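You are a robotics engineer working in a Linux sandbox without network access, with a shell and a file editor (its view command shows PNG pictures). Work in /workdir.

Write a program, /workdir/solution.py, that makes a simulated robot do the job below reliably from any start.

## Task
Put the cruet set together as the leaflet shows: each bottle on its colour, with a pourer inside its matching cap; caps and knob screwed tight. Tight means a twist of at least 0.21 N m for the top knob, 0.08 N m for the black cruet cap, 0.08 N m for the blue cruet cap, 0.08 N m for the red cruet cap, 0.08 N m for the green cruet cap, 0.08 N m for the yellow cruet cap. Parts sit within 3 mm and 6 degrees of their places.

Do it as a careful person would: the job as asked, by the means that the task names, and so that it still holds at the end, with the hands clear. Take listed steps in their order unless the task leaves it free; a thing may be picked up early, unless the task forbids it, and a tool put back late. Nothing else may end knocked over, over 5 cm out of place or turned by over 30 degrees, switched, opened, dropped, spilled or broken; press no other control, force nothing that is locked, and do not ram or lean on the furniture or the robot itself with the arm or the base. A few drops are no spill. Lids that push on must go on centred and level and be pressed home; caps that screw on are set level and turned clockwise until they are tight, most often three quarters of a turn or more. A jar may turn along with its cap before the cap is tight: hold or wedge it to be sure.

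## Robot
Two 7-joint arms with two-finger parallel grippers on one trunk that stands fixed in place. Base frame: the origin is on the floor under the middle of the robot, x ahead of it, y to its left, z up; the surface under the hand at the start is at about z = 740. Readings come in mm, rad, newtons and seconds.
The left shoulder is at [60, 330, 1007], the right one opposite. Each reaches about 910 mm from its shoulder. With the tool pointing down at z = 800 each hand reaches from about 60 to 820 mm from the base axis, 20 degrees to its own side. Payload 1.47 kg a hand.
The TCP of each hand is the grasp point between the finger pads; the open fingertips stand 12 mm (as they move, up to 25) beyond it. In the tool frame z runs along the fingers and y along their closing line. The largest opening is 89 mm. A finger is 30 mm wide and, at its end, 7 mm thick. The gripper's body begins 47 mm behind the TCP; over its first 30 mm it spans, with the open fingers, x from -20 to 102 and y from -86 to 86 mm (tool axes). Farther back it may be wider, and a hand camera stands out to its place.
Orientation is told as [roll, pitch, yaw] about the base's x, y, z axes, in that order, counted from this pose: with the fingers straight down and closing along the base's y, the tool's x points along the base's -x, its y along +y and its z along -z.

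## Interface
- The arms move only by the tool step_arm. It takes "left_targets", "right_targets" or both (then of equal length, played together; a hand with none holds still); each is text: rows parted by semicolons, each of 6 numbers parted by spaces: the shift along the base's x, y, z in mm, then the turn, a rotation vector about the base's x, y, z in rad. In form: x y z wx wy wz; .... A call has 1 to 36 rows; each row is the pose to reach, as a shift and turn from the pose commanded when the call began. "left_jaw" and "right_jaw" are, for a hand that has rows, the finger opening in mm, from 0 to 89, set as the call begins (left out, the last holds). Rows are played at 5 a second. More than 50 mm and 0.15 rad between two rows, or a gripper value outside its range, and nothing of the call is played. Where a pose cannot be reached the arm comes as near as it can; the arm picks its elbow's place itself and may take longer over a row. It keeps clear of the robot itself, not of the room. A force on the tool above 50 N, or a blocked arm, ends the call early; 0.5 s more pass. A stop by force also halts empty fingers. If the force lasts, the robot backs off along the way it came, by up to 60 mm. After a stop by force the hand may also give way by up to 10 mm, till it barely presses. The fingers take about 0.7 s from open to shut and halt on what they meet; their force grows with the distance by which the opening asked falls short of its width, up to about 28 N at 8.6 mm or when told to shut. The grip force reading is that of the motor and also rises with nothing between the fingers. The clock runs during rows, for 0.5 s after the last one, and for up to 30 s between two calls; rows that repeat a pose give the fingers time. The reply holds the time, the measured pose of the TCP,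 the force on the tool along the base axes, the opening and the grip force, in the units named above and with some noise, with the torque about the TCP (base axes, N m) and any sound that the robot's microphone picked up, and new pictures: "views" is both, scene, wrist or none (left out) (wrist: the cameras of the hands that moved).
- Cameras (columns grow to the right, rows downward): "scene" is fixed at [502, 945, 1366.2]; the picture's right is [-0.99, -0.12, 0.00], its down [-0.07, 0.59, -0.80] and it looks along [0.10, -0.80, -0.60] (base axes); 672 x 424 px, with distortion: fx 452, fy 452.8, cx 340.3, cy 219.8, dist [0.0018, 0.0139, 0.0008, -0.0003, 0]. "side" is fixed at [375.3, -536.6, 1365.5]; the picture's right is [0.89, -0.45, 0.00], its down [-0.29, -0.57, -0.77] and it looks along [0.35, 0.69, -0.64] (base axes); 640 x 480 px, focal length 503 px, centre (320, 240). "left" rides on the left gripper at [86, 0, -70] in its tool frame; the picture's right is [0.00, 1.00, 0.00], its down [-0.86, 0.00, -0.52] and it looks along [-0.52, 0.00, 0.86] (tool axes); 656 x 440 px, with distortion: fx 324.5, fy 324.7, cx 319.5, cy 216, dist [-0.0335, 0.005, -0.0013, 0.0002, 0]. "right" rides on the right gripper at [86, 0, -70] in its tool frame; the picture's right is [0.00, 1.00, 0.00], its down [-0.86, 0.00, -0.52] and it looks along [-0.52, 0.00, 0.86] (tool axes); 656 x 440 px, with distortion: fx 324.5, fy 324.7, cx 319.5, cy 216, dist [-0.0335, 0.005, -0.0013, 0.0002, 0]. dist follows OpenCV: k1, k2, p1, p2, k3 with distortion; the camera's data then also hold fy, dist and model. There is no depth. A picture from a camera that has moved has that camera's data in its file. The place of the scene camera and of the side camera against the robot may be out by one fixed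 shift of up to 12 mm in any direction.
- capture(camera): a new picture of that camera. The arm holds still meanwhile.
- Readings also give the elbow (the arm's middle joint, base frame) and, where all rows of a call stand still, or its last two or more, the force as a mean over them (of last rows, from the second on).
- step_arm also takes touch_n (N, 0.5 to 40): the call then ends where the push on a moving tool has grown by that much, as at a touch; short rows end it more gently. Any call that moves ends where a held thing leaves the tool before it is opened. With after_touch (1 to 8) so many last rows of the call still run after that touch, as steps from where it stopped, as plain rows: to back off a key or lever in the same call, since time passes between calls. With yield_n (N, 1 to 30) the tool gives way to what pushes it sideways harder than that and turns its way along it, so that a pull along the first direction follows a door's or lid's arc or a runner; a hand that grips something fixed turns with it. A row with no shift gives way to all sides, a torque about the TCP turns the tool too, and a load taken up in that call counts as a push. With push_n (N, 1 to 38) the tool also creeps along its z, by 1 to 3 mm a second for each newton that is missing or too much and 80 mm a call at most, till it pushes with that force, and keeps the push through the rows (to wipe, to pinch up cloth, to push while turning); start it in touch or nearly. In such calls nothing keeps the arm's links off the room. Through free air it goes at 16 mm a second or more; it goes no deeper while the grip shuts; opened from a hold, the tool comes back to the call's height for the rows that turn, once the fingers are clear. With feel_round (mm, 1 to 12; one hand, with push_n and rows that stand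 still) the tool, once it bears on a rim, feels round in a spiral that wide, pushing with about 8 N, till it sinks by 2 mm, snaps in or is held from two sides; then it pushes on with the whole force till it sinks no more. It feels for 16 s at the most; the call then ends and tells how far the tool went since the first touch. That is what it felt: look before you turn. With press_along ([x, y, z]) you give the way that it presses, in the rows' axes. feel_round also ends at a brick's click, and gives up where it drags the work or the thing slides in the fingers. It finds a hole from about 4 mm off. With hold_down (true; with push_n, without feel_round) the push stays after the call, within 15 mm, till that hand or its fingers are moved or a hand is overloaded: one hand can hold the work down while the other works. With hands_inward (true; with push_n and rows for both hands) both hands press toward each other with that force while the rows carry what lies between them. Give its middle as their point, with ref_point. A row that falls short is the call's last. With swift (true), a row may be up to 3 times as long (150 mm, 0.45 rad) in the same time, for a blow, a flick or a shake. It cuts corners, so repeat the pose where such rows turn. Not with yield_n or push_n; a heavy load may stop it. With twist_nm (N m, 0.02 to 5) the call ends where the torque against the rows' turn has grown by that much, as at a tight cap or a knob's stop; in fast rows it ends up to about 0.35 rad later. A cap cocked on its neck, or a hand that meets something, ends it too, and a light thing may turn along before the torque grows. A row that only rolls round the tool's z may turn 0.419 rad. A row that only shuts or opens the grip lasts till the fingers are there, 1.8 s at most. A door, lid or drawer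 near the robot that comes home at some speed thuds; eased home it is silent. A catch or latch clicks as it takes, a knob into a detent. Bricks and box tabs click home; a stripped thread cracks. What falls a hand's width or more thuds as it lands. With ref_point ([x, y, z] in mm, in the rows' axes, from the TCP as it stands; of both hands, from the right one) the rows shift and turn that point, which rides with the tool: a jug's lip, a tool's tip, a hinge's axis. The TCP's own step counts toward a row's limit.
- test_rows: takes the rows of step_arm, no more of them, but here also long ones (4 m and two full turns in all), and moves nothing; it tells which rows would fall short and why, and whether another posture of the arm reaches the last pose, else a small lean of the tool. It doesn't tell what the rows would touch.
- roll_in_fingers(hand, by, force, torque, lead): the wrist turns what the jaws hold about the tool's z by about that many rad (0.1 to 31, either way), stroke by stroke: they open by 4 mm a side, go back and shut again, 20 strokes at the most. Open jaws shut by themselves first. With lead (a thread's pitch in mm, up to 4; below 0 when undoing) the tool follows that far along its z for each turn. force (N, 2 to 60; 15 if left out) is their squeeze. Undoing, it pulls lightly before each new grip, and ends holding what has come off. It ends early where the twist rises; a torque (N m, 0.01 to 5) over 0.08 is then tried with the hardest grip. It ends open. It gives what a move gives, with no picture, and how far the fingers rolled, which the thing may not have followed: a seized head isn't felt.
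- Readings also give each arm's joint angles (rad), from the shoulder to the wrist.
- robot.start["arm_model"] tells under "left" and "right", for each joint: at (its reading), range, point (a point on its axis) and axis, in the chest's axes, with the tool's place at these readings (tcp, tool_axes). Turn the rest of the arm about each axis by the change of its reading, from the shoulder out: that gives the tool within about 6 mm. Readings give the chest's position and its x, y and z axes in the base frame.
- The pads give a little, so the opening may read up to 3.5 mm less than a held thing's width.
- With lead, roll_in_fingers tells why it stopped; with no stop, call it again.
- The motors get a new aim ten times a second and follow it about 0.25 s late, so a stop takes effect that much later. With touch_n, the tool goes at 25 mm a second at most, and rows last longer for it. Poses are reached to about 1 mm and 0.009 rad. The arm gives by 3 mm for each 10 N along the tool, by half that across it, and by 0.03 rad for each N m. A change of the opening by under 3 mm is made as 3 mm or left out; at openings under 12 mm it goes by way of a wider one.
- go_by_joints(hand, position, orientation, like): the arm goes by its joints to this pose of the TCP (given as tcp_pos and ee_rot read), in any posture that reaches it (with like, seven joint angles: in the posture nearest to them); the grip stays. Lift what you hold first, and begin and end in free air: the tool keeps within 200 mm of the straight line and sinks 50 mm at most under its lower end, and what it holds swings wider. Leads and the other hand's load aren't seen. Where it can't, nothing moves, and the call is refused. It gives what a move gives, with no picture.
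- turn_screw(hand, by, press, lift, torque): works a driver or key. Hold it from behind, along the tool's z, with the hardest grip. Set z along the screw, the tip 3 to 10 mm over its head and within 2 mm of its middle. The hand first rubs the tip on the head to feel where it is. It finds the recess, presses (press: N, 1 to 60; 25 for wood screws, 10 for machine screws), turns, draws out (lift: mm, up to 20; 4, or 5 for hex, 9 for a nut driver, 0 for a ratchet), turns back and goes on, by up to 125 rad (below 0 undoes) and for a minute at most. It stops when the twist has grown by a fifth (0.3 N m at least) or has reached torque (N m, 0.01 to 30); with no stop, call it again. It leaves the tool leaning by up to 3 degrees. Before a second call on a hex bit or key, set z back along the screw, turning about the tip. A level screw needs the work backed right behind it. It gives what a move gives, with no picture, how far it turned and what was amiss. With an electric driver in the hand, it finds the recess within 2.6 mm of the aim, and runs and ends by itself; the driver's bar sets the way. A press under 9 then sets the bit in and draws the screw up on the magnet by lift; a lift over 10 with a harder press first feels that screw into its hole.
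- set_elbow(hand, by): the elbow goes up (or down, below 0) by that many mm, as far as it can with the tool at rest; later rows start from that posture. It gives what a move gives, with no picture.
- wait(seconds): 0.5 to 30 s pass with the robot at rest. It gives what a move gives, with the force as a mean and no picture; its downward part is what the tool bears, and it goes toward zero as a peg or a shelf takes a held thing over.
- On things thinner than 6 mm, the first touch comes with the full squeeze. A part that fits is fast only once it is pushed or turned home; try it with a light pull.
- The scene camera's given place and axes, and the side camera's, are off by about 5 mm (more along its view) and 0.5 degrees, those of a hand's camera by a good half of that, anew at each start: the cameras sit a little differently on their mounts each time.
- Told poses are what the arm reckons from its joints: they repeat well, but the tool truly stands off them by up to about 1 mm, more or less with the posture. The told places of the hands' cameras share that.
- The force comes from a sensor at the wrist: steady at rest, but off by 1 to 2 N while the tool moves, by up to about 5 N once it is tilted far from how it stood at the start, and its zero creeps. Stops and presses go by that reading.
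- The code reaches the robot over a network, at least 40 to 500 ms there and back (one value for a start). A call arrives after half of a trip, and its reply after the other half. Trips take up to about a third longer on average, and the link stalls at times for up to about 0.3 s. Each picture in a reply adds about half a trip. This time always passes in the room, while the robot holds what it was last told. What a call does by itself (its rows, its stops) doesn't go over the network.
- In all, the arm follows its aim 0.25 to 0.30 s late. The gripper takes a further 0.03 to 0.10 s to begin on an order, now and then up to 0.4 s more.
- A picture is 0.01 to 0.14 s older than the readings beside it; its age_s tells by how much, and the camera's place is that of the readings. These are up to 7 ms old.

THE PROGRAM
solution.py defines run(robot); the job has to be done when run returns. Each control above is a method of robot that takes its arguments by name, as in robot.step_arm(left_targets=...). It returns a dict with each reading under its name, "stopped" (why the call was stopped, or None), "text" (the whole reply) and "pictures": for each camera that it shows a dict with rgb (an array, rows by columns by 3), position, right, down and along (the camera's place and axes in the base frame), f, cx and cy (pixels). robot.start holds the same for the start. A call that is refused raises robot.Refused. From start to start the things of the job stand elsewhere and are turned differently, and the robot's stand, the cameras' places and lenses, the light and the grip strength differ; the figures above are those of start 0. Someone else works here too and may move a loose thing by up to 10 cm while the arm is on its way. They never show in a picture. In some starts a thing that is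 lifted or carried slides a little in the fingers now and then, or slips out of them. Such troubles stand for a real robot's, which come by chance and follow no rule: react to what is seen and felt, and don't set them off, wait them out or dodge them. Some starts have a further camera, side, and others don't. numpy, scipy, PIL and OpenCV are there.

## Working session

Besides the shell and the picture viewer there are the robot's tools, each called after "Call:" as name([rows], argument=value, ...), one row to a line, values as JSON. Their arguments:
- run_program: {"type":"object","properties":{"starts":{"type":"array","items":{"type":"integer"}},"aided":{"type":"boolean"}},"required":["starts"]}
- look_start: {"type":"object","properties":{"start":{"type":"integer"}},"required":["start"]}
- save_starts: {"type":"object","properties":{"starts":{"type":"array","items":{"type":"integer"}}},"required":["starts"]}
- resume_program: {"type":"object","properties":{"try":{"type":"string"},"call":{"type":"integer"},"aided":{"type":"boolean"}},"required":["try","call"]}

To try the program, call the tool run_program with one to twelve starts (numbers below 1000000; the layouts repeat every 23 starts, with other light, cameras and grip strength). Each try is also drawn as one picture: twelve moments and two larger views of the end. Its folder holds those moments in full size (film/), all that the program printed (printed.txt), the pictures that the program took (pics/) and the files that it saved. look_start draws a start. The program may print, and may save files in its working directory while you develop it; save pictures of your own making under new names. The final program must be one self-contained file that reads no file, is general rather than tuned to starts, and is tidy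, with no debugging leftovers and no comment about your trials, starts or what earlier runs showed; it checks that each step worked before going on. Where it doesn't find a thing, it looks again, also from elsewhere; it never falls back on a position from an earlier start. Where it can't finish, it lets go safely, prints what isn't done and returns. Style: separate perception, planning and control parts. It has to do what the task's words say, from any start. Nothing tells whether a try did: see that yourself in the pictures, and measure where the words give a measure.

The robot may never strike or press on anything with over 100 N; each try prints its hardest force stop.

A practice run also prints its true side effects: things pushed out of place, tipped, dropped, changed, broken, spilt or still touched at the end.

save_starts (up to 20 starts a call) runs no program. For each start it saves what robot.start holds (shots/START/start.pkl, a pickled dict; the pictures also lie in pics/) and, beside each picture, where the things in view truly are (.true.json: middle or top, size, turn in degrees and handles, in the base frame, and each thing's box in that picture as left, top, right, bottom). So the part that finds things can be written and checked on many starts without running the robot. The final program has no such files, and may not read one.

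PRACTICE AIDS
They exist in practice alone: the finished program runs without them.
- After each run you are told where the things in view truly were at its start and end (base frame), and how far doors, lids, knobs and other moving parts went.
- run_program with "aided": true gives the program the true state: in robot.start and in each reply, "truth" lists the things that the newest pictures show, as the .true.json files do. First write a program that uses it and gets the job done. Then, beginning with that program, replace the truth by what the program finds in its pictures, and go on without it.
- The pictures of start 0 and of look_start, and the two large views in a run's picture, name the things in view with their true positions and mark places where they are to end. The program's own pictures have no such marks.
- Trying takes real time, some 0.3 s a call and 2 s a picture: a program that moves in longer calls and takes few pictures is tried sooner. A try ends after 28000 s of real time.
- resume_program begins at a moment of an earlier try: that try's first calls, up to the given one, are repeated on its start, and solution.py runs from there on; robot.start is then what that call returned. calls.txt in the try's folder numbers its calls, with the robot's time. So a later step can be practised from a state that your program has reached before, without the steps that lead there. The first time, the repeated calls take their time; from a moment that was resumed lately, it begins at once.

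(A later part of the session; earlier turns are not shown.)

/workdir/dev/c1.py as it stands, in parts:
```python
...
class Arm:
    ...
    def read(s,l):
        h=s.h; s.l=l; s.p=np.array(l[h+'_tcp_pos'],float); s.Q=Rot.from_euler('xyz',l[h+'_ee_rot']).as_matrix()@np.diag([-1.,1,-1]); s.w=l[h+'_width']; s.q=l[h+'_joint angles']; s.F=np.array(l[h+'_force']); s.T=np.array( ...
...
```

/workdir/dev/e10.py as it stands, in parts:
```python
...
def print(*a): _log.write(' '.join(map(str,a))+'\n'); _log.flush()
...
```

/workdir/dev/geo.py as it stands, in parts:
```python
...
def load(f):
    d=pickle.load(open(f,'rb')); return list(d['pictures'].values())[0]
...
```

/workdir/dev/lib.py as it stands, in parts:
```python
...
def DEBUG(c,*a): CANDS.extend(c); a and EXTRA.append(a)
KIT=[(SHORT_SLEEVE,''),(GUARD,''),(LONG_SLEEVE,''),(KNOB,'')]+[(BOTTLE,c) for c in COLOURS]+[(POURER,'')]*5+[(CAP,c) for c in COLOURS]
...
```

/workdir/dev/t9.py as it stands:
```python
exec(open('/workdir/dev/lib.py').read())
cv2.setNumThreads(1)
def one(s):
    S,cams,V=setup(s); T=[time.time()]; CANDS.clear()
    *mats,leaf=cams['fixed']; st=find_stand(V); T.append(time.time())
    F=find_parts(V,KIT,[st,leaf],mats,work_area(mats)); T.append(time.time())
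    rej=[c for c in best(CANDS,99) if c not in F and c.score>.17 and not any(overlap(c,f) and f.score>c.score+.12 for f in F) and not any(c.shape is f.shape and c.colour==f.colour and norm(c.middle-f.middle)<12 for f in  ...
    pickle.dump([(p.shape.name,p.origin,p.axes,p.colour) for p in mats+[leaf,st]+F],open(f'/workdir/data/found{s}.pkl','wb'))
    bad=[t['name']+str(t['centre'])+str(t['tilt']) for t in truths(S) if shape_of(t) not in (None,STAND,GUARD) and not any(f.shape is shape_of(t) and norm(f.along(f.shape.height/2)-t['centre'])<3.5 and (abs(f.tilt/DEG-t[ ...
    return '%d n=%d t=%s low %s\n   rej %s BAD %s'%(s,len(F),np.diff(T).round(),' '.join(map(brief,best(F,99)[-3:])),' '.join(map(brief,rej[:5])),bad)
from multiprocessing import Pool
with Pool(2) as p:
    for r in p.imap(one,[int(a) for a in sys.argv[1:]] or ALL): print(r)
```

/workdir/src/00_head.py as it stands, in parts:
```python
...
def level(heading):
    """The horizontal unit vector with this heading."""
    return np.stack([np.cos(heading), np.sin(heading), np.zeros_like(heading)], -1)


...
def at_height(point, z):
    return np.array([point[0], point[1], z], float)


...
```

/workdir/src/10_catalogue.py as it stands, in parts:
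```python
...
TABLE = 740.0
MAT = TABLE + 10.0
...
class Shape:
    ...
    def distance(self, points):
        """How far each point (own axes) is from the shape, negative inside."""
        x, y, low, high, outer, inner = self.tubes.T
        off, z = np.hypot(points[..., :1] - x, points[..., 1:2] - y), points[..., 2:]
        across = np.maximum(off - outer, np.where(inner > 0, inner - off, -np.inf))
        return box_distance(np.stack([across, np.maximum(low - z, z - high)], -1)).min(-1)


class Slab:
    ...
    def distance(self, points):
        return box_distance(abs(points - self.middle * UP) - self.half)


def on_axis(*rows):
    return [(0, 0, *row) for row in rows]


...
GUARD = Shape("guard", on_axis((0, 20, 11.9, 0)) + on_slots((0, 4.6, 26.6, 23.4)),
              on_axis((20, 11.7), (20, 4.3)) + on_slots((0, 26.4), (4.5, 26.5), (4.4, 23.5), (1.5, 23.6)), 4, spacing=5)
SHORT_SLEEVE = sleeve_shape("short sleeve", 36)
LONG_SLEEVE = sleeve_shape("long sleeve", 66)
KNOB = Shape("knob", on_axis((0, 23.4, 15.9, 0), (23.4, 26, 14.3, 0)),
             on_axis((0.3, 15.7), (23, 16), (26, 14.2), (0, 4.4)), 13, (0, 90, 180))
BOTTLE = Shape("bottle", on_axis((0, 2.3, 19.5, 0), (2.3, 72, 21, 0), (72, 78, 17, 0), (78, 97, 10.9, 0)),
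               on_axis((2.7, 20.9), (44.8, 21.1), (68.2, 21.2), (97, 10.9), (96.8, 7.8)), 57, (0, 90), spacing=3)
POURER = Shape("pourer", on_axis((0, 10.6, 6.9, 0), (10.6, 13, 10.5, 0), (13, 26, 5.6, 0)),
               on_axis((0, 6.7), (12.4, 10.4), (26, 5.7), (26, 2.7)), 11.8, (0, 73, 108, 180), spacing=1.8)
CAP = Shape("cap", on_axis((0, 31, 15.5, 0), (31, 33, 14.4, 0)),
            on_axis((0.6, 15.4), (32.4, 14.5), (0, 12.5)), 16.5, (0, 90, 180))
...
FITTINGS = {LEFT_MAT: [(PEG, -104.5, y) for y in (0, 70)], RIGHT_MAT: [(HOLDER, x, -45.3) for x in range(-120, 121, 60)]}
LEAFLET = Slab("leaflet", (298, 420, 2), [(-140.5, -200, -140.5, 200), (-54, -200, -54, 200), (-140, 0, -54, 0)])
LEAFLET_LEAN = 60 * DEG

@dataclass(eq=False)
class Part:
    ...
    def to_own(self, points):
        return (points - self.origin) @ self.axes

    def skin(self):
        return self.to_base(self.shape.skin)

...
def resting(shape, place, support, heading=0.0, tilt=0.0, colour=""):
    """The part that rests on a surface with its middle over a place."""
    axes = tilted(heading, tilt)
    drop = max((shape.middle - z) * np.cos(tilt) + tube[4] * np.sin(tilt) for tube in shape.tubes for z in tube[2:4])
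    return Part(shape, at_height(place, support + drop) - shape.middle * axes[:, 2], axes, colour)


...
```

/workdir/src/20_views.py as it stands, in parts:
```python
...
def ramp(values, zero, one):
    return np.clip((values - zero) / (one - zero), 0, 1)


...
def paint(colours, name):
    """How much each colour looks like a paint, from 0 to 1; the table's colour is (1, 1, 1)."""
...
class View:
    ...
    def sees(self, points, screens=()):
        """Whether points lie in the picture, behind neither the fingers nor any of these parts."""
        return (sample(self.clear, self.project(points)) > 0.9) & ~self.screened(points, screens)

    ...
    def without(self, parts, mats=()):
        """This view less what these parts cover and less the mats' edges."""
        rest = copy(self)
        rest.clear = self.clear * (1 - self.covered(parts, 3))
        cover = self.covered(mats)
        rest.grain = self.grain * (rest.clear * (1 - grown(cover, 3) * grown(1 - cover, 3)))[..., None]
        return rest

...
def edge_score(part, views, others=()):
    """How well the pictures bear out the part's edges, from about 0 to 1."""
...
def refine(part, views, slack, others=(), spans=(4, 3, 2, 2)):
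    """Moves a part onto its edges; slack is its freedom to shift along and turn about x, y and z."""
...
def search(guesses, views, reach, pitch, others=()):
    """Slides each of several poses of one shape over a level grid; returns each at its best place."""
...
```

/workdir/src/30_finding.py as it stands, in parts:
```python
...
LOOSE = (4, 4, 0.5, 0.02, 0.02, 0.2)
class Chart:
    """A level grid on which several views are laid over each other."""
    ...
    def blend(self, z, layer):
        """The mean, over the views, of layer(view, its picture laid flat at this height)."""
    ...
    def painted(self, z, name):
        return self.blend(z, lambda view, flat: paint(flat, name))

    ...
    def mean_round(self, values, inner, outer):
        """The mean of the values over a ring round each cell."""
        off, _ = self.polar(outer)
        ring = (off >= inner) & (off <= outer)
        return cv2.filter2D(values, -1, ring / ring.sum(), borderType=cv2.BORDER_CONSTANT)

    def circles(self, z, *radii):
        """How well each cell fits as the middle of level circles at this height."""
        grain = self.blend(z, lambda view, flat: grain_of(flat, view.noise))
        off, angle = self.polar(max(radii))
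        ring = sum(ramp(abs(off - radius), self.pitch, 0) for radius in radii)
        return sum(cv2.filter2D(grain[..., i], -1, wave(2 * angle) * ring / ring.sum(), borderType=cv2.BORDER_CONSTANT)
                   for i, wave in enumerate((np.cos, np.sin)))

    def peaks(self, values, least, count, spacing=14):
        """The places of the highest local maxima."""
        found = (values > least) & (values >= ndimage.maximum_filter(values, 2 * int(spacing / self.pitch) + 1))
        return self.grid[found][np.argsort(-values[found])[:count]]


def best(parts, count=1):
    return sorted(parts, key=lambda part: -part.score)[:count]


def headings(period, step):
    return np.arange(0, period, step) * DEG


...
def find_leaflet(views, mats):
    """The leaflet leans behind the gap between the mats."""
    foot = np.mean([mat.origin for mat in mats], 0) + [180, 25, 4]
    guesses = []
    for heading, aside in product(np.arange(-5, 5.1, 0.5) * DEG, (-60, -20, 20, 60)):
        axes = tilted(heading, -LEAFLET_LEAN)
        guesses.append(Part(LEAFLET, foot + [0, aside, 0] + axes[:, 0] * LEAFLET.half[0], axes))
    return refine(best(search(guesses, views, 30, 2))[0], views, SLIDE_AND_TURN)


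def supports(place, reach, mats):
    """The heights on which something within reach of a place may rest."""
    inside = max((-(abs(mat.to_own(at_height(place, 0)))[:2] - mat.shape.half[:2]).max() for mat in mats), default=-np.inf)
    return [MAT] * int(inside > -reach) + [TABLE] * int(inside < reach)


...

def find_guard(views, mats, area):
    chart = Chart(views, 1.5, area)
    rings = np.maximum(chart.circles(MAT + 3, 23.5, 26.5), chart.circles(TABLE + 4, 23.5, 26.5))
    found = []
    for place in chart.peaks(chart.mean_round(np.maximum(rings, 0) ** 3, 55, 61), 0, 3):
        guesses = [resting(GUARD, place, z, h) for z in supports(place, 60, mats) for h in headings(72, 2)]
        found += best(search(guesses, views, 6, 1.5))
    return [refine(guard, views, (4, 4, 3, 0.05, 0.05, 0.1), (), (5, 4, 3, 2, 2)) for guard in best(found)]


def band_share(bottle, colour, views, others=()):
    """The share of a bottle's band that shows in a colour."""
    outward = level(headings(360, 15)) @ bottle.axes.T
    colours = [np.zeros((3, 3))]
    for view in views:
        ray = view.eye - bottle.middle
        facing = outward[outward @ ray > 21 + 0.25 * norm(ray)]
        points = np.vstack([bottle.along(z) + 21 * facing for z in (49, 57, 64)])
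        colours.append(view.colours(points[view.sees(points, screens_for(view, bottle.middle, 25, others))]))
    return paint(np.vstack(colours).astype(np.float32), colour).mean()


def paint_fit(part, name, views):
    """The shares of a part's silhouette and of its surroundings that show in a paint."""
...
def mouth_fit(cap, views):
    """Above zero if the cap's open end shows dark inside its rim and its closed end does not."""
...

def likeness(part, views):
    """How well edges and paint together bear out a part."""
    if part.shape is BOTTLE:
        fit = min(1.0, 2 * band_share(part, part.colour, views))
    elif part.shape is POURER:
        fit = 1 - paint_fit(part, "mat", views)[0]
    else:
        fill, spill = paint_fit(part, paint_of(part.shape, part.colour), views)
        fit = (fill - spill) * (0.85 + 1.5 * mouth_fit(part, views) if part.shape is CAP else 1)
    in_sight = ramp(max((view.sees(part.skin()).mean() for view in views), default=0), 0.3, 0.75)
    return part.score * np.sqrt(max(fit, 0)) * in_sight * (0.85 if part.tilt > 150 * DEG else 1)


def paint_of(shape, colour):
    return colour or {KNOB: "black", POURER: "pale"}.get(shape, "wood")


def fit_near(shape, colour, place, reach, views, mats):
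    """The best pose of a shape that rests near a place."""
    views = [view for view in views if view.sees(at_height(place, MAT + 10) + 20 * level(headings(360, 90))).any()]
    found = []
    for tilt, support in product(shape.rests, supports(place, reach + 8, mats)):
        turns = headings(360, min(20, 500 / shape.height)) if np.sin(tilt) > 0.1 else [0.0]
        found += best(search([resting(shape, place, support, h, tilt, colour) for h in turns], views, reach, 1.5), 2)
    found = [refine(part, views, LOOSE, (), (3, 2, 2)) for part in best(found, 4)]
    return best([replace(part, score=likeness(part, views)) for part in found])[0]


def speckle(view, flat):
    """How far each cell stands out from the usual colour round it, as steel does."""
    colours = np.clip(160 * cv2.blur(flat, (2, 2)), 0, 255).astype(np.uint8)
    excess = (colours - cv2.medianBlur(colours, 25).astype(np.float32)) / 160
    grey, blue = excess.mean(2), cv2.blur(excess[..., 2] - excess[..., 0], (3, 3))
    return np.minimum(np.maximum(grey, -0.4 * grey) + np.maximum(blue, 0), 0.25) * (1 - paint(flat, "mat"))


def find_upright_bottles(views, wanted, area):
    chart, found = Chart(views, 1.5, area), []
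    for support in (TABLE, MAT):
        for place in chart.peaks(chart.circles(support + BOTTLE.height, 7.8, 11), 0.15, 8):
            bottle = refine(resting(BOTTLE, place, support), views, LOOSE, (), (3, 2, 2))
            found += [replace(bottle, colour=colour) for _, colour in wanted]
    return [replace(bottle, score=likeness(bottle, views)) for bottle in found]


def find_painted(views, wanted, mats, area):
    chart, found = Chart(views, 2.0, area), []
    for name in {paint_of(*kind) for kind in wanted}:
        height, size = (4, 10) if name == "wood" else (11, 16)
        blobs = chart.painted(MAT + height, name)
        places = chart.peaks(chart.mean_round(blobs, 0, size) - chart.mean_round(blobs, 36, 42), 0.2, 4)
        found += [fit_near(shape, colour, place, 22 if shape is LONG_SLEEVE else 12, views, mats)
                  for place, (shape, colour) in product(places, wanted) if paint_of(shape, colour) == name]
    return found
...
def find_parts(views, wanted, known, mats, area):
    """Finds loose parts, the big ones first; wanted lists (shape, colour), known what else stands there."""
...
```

```bash
cd /workdir && python - <<'E'
p='src/10_catalogue.py'; s=open(p).read()
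s=s.replace('''def on_axis(*rows):''','''class Wedge(Slab):
    """A leaning board with a solid prop behind it."""

    def __init__(self, name, size, lean, lines):
        super().__init__(name, (*size, size[0] * np.sin(2 * lean) / 2), lines)
        x, y, _ = self.half
        self.lean = lean
        self.hulls = [np.array([*product((-x, x), (-y, y), [self.height]), *product([x * np.cos(2 * lean)], (-y, y), [0])])]


def on_axis(*rows):''')
a=s.index('LEAFLET = '); b=s.index('@dataclass')
s=s[:a]+'''LEAFLET = Wedge("leaflet", (298, 420), 60 * DEG, [(-140.5, -200, -140.5, 200), (-54, -200, -54, 200), (-140, 0, -54, 0)])


'''+s[b:]
open(p,'w').write(s)
p='src/30_finding.py'; s=open(p).read()
s=s.replace("foot + [0, aside, 0] + axes[:, 0] * LEAFLET.half[0]","foot + [0, aside, 0] + axes @ [LEAFLET.half[0], 0, -LEAFLET.height]").replace("[180, 25, 4]","[178, 25, 5]")
a=s.index('def find_guard'); b=s.index('def band_share'); s=s[:a]+s[b:]
a=s.index('def likeness')
s=s[:a]+'''def paint_of(shape, colour):
    return colour or {KNOB: "black", SHORT_SLEEVE: "wood", LONG_SLEEVE: "wood"}.get(shape)


def likeness(part, views, others=()):
    """How well edges and paint together bear out a part."""
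    fit = 1.0
    if part.shape is BOTTLE:
        fit = min(1.0, 2 * band_share(part, part.colour, views, others))
    elif part.shape is POURER:
        fit = 1 - paint_fit(part, "mat", views)[0]
    elif paint_of(*part.kind):
        fill, spill = paint_fit(part, paint_of(*part.kind), views)
        fit = (fill - spill) * (0.9 + 1.5 * mouth_fit(part, views) if part.shape is CAP else 1)
    in_sight = ramp(max((view.sees(part.skin()).mean() for view in views), default=0), 0.3, 0.75)
    return edge_score(part, views, others) * np.sqrt(max(fit, 0)) * in_sight * (0.85 if part.tilt > 150 * DEG else 1)


def fits_near(kind, place, reach, views, others, mats):
    """The best few poses of a part that rests near a place."""
    shape, colour = kind
    views = [view for view in views if view.sees(at_height(place, MAT + 10) + 20 * level(headings(360, 90))).any()]
    found = []
    for tilt, support in product(shape.rests, supports(place, reach + 8, mats)):
        turns = headings(360, min(20, 500 / shape.height)) if np.sin(tilt) > 0.1 else [0.0]
        found += best(search([resting(shape, place, support, h, tilt, colour) for h in turns], views, reach, 1.5, others), 2)
    return [refine(part, views, LOOSE, others, (3, 2, 2)) for part in best(found, 4)]


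def speckle(view, flat):
    """How far each cell stands out from the usual colour round it, as steel does."""
    colours = np.clip(160 * cv2.blur(flat, (2, 2)), 0, 255).astype(np.uint8)
    excess = (colours - cv2.medianBlur(colours, 25).astype(np.float32)) / 160
    grey, blue = excess.mean(2), cv2.blur(excess[..., 2] - excess[..., 0], (3, 3))
    return np.minimum(np.maximum(grey, -0.4 * grey) + np.maximum(blue, 0), 0.25) * (1 - paint(flat, "mat"))


def work_area(mats):
    """The part of the table that is searched for parts."""
    left, right = (mat.origin for mat in mats)
    return (max(300, right[0] - 340), right[0] + 290), (right[1] - 305, left[1] + 330)


def overlap(a, b):
    return min(a.shape.distance(a.to_own(b.skin())).min(), b.shape.distance(b.to_own(a.middle))) < -4


class Finder:
    """Finds loose parts in a set of views, the big ones first; known is what else stands there."""

    def __init__(self, views, known, mats, area):
        self.views, self.known, self.mats, self.area = views, list(known), mats, area
        self.rest = views

    def find(self, wanted):
        """wanted lists the kinds of the parts, each as often as it occurs."""
        wanted, found = list(wanted), []
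        for stage, shapes, least in ((self.guards, {GUARD}, 0.3), (self.upright_bottles, {BOTTLE}, 0.35),
                                     (self.painted_parts, {BOTTLE, CAP, KNOB, SHORT_SLEEVE, LONG_SLEEVE}, 0.28),
                                     (self.pourers, {POURER}, 0.15)):
            kinds = [kind for kind in dict.fromkeys(wanted) if kind[0] in shapes]
            if not kinds:
                continue
            self.rest = [view.without(self.known, self.mats) for view in self.views]
            judges = (self.views, self.known) if shapes == {BOTTLE} else (self.rest, ())
            candidates = [replace(part, score=likeness(part, *judges)) for part in stage(kinds)]
            DEBUG(candidates)
            for part in best(candidates, None):
                if part.score > least and part.kind in wanted and not any(overlap(part, other) for other in self.known):
                    wanted.remove(part.kind)
                    found.append(part)
                    self.known.append(part)
        return found

    def guards(self, kinds):
        chart, found = Chart(self.rest, 1.5, self.area), []
        rings = np.maximum(chart.circles(MAT + 3, 23.5, 26.5), chart.circles(TABLE + 4, 23.5, 26.5))
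        for place in chart.peaks(chart.mean_round(np.maximum(rings, 0) ** 3, 55, 61), 0, 3):
            guesses = [resting(GUARD, place, z, h) for z in supports(place, 60, self.mats) for h in headings(72, 2)]
            found += best(search(guesses, self.rest, 6, 1.5))
        return [refine(guard, self.rest, (4, 4, 3, 0.05, 0.05, 0.1), (), (5, 4, 3, 2, 2)) for guard in best(found)]

    def upright_bottles(self, kinds):
        chart = Chart(self.views, 1.5, self.area)
        found = [refine(resting(BOTTLE, place, support), self.views, LOOSE, self.known, (3, 2, 2)) for support in (TABLE, MAT)
                 for place in chart.peaks(chart.circles(support + BOTTLE.height, 7.8, 11), 0.15, 8)]
        return [replace(bottle, colour=colour) for bottle in found for _, colour in kinds]

    def painted_parts(self, kinds):
        chart, found = Chart(self.rest, 2.0, self.area), []
        for name in dict.fromkeys(paint_of(*kind) for kind in kinds):
            height, size = (4, 10) if name == "wood" else (11, 16)
            blobs = chart.painted(MAT + height, name)
            places = chart.peaks(chart.mean_round(blobs, 0, size) - chart.mean_round(blobs, 36, 42), 0.2, 4)
            for place, kind in product(places, [kind for kind in kinds if paint_of(*kind) == name]):
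                found += fits_near(kind, place, 22 if kind[0] is LONG_SLEEVE else 12, self.views, self.known, self.mats)
        return found

    def pourers(self, kinds):
        chart = Chart(self.rest, 1.5, self.area)
        specks = np.maximum(chart.blend(MAT + 3, speckle), chart.blend(MAT + 13, speckle))
        places = chart.peaks(chart.mean_round(specks, 0, 11) - chart.mean_round(specks, 22, 28), 0.005, 20)
        return [part for place in places for part in fits_near(kinds[0], place, 12, self.views, self.known, self.mats)]


'''
open(p,'w').write(s)
p='dev/t9.py'; s=open(p).read()
s=s.replace("find_parts(V,KIT,[st,leaf],mats,work_area(mats))","Finder(V,[st,leaf],mats,work_area(mats)).find(KIT)").replace("rej[:5]","rej[:3]")
open(p,'w').write(s)
E
export OMP_NUM_THREADS=1 OPENBLAS_NUM_THREADS=1; time python dev/t9.py 2>&1 | tail -30
```

```text
multiprocessing.pool.RemoteTraceback: 
"""
Traceback (most recent call last):
  File "/workdir/dev/t9.py", line 4, in one
    S,cams,V=setup(s); T=[time.time()]; CANDS.clear()
             ~~~~~^^^
  File "<string>", line 45, in setup
  File "/workdir/src/30_finding.py", line 87, in find_leaflet
    axes = tilted(heading, -LEAFLET_LEAN)
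                            ^^^^^^^^^^^^
NameError: name 'LEAFLET_LEAN' is not defined
"""

The above exception was the direct cause of the following exception:

Traceback (most recent call last):
  File "/workdir/dev/t9.py", line 13, in <module>
    for r in p.imap(one,[int(a) for a in sys.argv[1:]] or ALL): print(r)
             ~~~~~~^^^^^^^^^^^^^^^^^^^^^^^^^^^^^^^^^^^^^^^^^^^
NameError: name 'LEAFLET_LEAN' is not defined
real	0m1.530s
user	0m2.301s
sys	0m0.430s
```

```bash
cd /workdir && sed -i 's/-LEAFLET_LEAN/-LEAFLET.lean/' src/30_finding.py; export OMP_NUM_THREADS=1 OPENBLAS_NUM_THREADS=1; time python dev/t9.py 2>&1 | tail -30; python - <<'E'
import pickle,numpy as np
np.set_printoptions(precision=3,suppress=True)
s=pickle.load(open('/workdir/shots/5/start.pkl','rb')); print(s.keys()); m=s['arm_model']; print({k:(v if not isinstance(v,dict) else '...') for k,v in m.items()})
for h in ('left','right'): print(m[h])
E
```

```text
23 n=19 t=[ 3. 15.] low P(762,-102,762 t1 0.34) P(601,-48,764 t179 0.32) P(797,-63,750 t73 0.31)
   rej P(749,-162,762 t1 0.29) P(748,-162,764 t179 0.22) blackC(687,-101,765 t90 0.18) BAD ['pourer[748.0, -162.0, 763.0]0']
24 n=19 t=[ 3. 17.] low P(596,-20,762 t1 0.49) P(683,-117,762 t1 0.39) P(571,33,764 t179 0.37)
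   rej P(428,24,750 t107 0.24) P(431,30,750 t108 0.23) long(547,626,773 t0 0.23) BAD ['pourer[429.0, 36.0, 750.0]108']
25 n=19 t=[ 2. 15.] low P(710,-66,763 t0 0.48) P(722,-18,764 t180 0.41) P(636,-47,764 t179 0.38)
   rej long(456,637,773 t0 0.40) P(804,-2,751 t108 0.32) P(435,-30,750 t73 0.32) BAD ['pourer[805.0, -3.0, 750.0]108', 'pourer[434.0, -30.0, 750.0]73']
26 n=19 t=[ 2. 15.] low P(623,-74,762 t0 0.50) P(674,-121,762 t1 0.49) P(696,-9,764 t179 0.48)
   rej P(609,-197,762 t0 0.48) P(609,-197,764 t180 0.36) long(564,602,749 t90 0.31) BAD ['pourer[609.0, -196.0, 763.0]0']
4 n=19 t=[ 2. 16.] low P(709,-146,761 t0 0.45) P(458,-137,752 t1 0.45) P(653,-147,763 t179 0.42)
   rej P(743,-209,761 t1 0.41) P(742,-209,764 t179 0.33) long(629,515,749 t90 0.31) BAD ['pourer[742.0, -210.0, 763.0]0']
5 n=19 t=[ 2. 16.] low P(573,-75,762 t1 0.55) P(487,32,762 t0 0.47) P(723,31,764 t179 0.46)
   rej P(762,37,762 t0 0.42) long(503,494,783 t1 0.33) P(761,37,764 t179 0.31) BAD ['pourer[761.0, 36.0, 763.0]0']
6 n=19 t=[ 2. 16.] low P(769,-141,762 t0 0.44) P(585,-236,762 t0 0.43) P(793,-189,762 t1 0.40)
   rej long(673,305,784 t0 0.35) P(707,468,751 t73 0.19) BAD []
7 n=19 t=[ 2. 16.] low P(648,-85,762 t0 0.58) P(747,-81,762 t1 0.55) P(753,-18,762 t1 0.43)
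   rej  BAD []
8 n=19 t=[ 2. 17.] low blackC(481,-134,766 t1 0.46) P(557,-288,761 t0 0.46) P(634,-297,761 t1 0.45)
   rej long(501,496,749 t90 0.24) BAD []
9 n=19 t=[ 2. 18.] low P(553,-74,763 t0 0.52) P(635,-78,762 t1 0.50) P(627,-116,762 t0 0.47)
   rej long(632,473,784 t1 0.42) P(800,-229,750 t108 0.20) P(799,-234,750 t73 0.17) BAD []
10 n=19 t=[ 2. 18.] low P(475,-1,763 t0 0.46) P(673,5,764 t179 0.43) P(724,28,764 t179 0.40)
   rej P(468,85,762 t0 0.37) P(468,85,764 t179 0.28) P(778,54,750 t73 0.26) BAD ['pourer[468.0, 83.0, 763.0]0', 'pourer[779.0, 53.0, 751.0]75']
11 n=19 t=[ 2. 16.] low P(666,-220,763 t0 0.45) P(705,-237,762 t1 0.42) P(659,-152,764 t180 0.39)
   rej P(812,-237,762 t1 0.38) long(676,455,783 t1 0.30) P(812,-237,764 t180 0.27) BAD ['pourer[811.0, -237.0, 763.0]0']
dict_keys(['stopped', 'text', 't', 'left_tcp_pos', 'left_ee_rot', 'left_force', 'left_wrist_torque', 'left_width', 'left_grip_force', 'left_joint angles', 'left_elbow', 'right_tcp_pos', 'right_ee_rot', 'right_force', 'right_wrist_torque', 'right_width', 'right_grip_force', 'right_joint angles', 'right_elbow', 'chest position', 'chest axes', 'pictures', 'arm_model'])
{'left': '...', 'right': '...'}
{'at': [0.92991, -0.54053, -0.73443, 2.23716, -0.36233, 1.33797, -2.78293], 'range': [[-3.05433, 3.05433], [-2.02458, 2.05949], [-3.05433, 3.05433], [-0.05236, 3.15905], [-3.05433, 3.05433], [-1.65806, 3.10669], [-3.05433, 3.05433]], 'point': [[60.0, 330.0, 0.0], [60.0, 330.0, 0.0], [-30.1, 450.9, 251.2], [18.0, 445.1, 271.3], [355.5, 348.2, 263.1], [355.5, 348.2, 263.1], [426.7, 321.5, 166.2]], 'axis': [[0.0, 0.0, -1.0], [0.8016, 0.5978, 0.0], [0.3076, -0.4125, -0.8575], [0.2514, 0.9044, -0.3448], [-0.9115, 0.341, 0.2298], [0.3504, 0.9366, 0.0001], [-0.0009, 0.0003, 1.0]], 'slides': [False, False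, False, False, False, False, False], 'tcp': [426.9, 321.5, 16.4], 'tool_axes': [[-1.0, -0.0007, -0.0009], [-0.0007, 1.0, -0.0003], [0.0009, -0.0003, -1.0]]}
{'at': [0.08796, 0.14399, 0.43703, 1.82212, -0.06528, 1.18944, -2.59635], 'range': [[-3.05433, 3.05433], [-2.02458, 2.05949], [-3.05433, 3.05433], [-0.05236, 3.15905], [-3.05433, 3.05433], [-1.65806, 3.10669], [-3.05433, 3.05433]], 'point': [[60.0, -330.0, 0.0], [60.0, -330.0, 0.0], [101.9, -326.3, 290.0], [146.8, -300.0, 283.1], [445.8, -124.5, 227.5], [445.8, -124.5, 227.5], [510.8, -85.1, 130.6]], 'axis': [[0.0, 0.0, 1.0], [-0.0879, 0.9961, 0.0], [0.1429, 0.0126, 0.9897], [-0.4968, 0.8657, 0.0607], [0.7936, 0.4815, -0.372], [-0.5186, 0.855, 0.0002], [0.0001, 0.0003, -1.0]], 'slides': [False, False, False, False, False, False, False], 'tcp': [510.9, -85.0, -19.2], 'tool_axes': [[-1.0, -0.0001, -0.0001], [-0.0001, 1.0, 0.0003], [0.0001, 0.0003, -1.0]]}
real	2m31.892s
user	4m43.842s
sys	0m15.467s
```

```bash
cd /workdir && cat dev/e7.py dev/e8.py dev/e9.py; ls runs; tail -5 runs/015_start5/log.txt 2>/dev/null | cut -c1-250
```

```text
def run(robot):
    sh={'last':robot.wait(seconds=0.5)}; a=A(robot,'left',sh)
    a.jaw(45); a.dz(80); spin(a,0.0-q7(a))
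    T=truth(robot); S=T['cruet stand'][0]; c=np.array(S['centre'][:2])
    ang=D(S['yaw']-18+4*72); ring=c+58*np.array([np.cos(ang),np.sin(ang)])
    az=(ang+np.pi/2)%np.pi-np.pi/2
    print('ring',ring,az)
    B=T['black banded cruet'][0]
    a.go([((640,60,975),tool(0,0)),((665,5,925),None)]); pick(a,B['centre'],B['foot_top_z'][1],22,13,up=925)
    a.go([((640,40,985),None),((590,120,1030),None),((*ring,1030),tool(az,0)),((*ring,756+97-13+25+46),None)],hold=1); robot.capture(camera='left')
    l=a.dz(-50,step=2,touch_n=3,tag='ins'); truth(robot,'left',show=['stand','guard','black'])
    a.jaw(32); a.dz(100); truth(robot,'left',show=['stand','guard','black'])
    P=min(T['pourer'],key=lambda t:t['centre'][0])
    pick(a,P['centre'],P['foot_top_z'][1],11,11,up=960)
    T2=truth(robot,show=['black']); b=np.array(T2['black banded cruet'][0]['centre'][:2])
    a.go([((*b,960),tool(az,0)),((*b,853+15+25+3),None)],hold=1); robot.capture(camera='left')
    for i in range(16):
        l=a.dz(-1,step=1,hold=2,tag='pourer')
        if abs(l['left_force'][2])>12: break
    truth(robot,'left',show=['pourer','black'])
    a.jaw(22); a.dz(80); truth(robot,'left',show=['pourer','black'])
    C=T['black cruet cap'][0]
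    pick(a,C['centre'],C['foot_top_z'][1],31,14,up=980)
    a.go([((*b,980),tool(az,0)),((*b,853+19+25+22),None)],hold=1); spin(a,2.4-q7(a)); robot.capture(camera='left')
    a.dz(-40,step=1,touch_n=3,tag='cap'); truth(robot,'left',show=['black'])
    for k in range(3):
        for i in range(8):
            l=spin(a,-0.6,astep=0.2,twist_nm=0.05,push_n=5,tag='turn'); truth(robot,'left',show=['black'])
            if l['stopped']: break
        if l['stopped']: break
        a.jaw(38); spin(a,2.4-q7(a)); a.jaw(0)
def run(robot):
    sh={'last':robot.wait(seconds=0.5)}; a=A(robot,'left',sh)
    a.jaw(38); a.dz(8,hold=2)
    def fix():
        for i in range(2):
            p,Q=a.pose(); a.go([(a.cmd[0]+np.array([591.3,204,z])-p,None)],hold=2,tag='fix')
    z=886
    a.go([(None,tool(np.arctan2(a.cmd[1][1,0],a.cmd[1][0,0]),0))])
    spin(a,2.4-q7(a)); fix(); a.jaw(0); a.dz(-2,hold=2)
    for i in range(16):
        l=spin(a,-0.3,astep=0.1,dz=-0.13,twist_nm=0.05,hold=2,tag='turn'); truth(robot,'scene',show=['black'])
        if l['stopped']: break
    a.jaw(38); spin(a,2.4-q7(a)); z=884; fix(); a.jaw(0)
    for d in (-1.5,-1.5,-1.5,-1.5):
        a.dz(d,hold=3,tag='press')
        for i in range(6):
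            l=spin(a,-0.1,astep=0.05,hold=3,tag='tight'); truth(robot,'scene',show=['black'])
    a.jaw(38); a.dz(60); truth(robot,'scene',show=['black','stand'])
def run(robot):
    sh={'last':robot.wait(seconds=0.5)}; a=A(robot,'left',sh)
    spin(a,2.4-q7(a)); a.go([((591.3,203.5,885),None)],step=20,hold=2); a.jaw(0); a.dz(-5,hold=3,tag='press')
    u=np.array([606-591.3,260-203.5,0]); u/=np.linalg.norm(u)
    for d in (6,3,2,2,2,2):
        a.go([(a.cmd[0]+u*d,None)],step=1.5,hold=3,tag='lean'); truth(robot,'scene',show=['black','stand','guard'])
        for i in range(3):
            l=spin(a,-0.2,astep=0.05,hold=3,tag='tight'); truth(robot,'scene',show=['black','stand'])
    a.jaw(38); a.dz(60); truth(robot,'scene',show=['black','stand'])
002_start1
003_start0
004_start0
005_start0
006_start1
007_start0
008_start3
008_start5
009_start5
010_start5
011_start5
012_start5
013_start5
014_start0
014_start1
014_start2
014_start3
015_start10
015_start11
015_start23
015_start24
015_start25
015_start26
015_start4
015_start5
015_start6
015_start7
015_start8
015_start9
 right 52.7 [657.3, -244.7, 949.1] [-0.003, 0.576, -2.998] F [-0.5, 0.1, -0.2] T [-0.01, -0.08, -0.02] w 88.5 q [0.11, 0.16, 0.03, 2.14, -0.0, 0.26, -0.0] ["right joints allow a turn about the tool's z of: [3.84, -3.84]"]
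 right 54.8 [658.2, -121.0, 948.8] [0.002, 0.574, -2.801] F [-0.3, -0.1, -0.2] T [0.01, -0.05, 0.0] w 88.5 q [0.24, 0.26, 0.1, 2.02, -0.07, 0.29, 0.04] ["right joints allow a turn about the tool's z of: [3.84, -3.84]"]
 right 56.9 [445.3, -123.2, 947.4] [0.005, 0.63, -2.643] F [-0.3, 0.1, -0.1] T [-0.01, -0.05, -0.01] w 88.5 q [0.36, -0.38, 0.18, 2.76, 0.25, 0.13, -0.18] ["right joints allow a turn about the tool's z of: [4.014, -4.014]"]
 right 58.6 [449.0, 2.5, 948.1] [0.002, 0.628, -2.43] F [-0.3, 0.1, -0.4] T [0.0, -0.07, -0.04] w 88.5 q [0.42, -0.12, 0.31, 2.52, 0.17, 0.12, -0.14] ["right joints allow a turn about the tool's z of: [4.014, -4.014]"]
 right 60.5 [641.3, 3.2, 949.5] [0.002, 0.578, -2.618] F [-0.2, 0.0, -0.2] T [-0.01, -0.05, -0.01] w 88.5 q [0.35, 0.37, 0.18, 1.86, -0.15, 0.34, 0.1] ["right joints allow a turn about the tool's z of: [3.665, -3.665]"]
```

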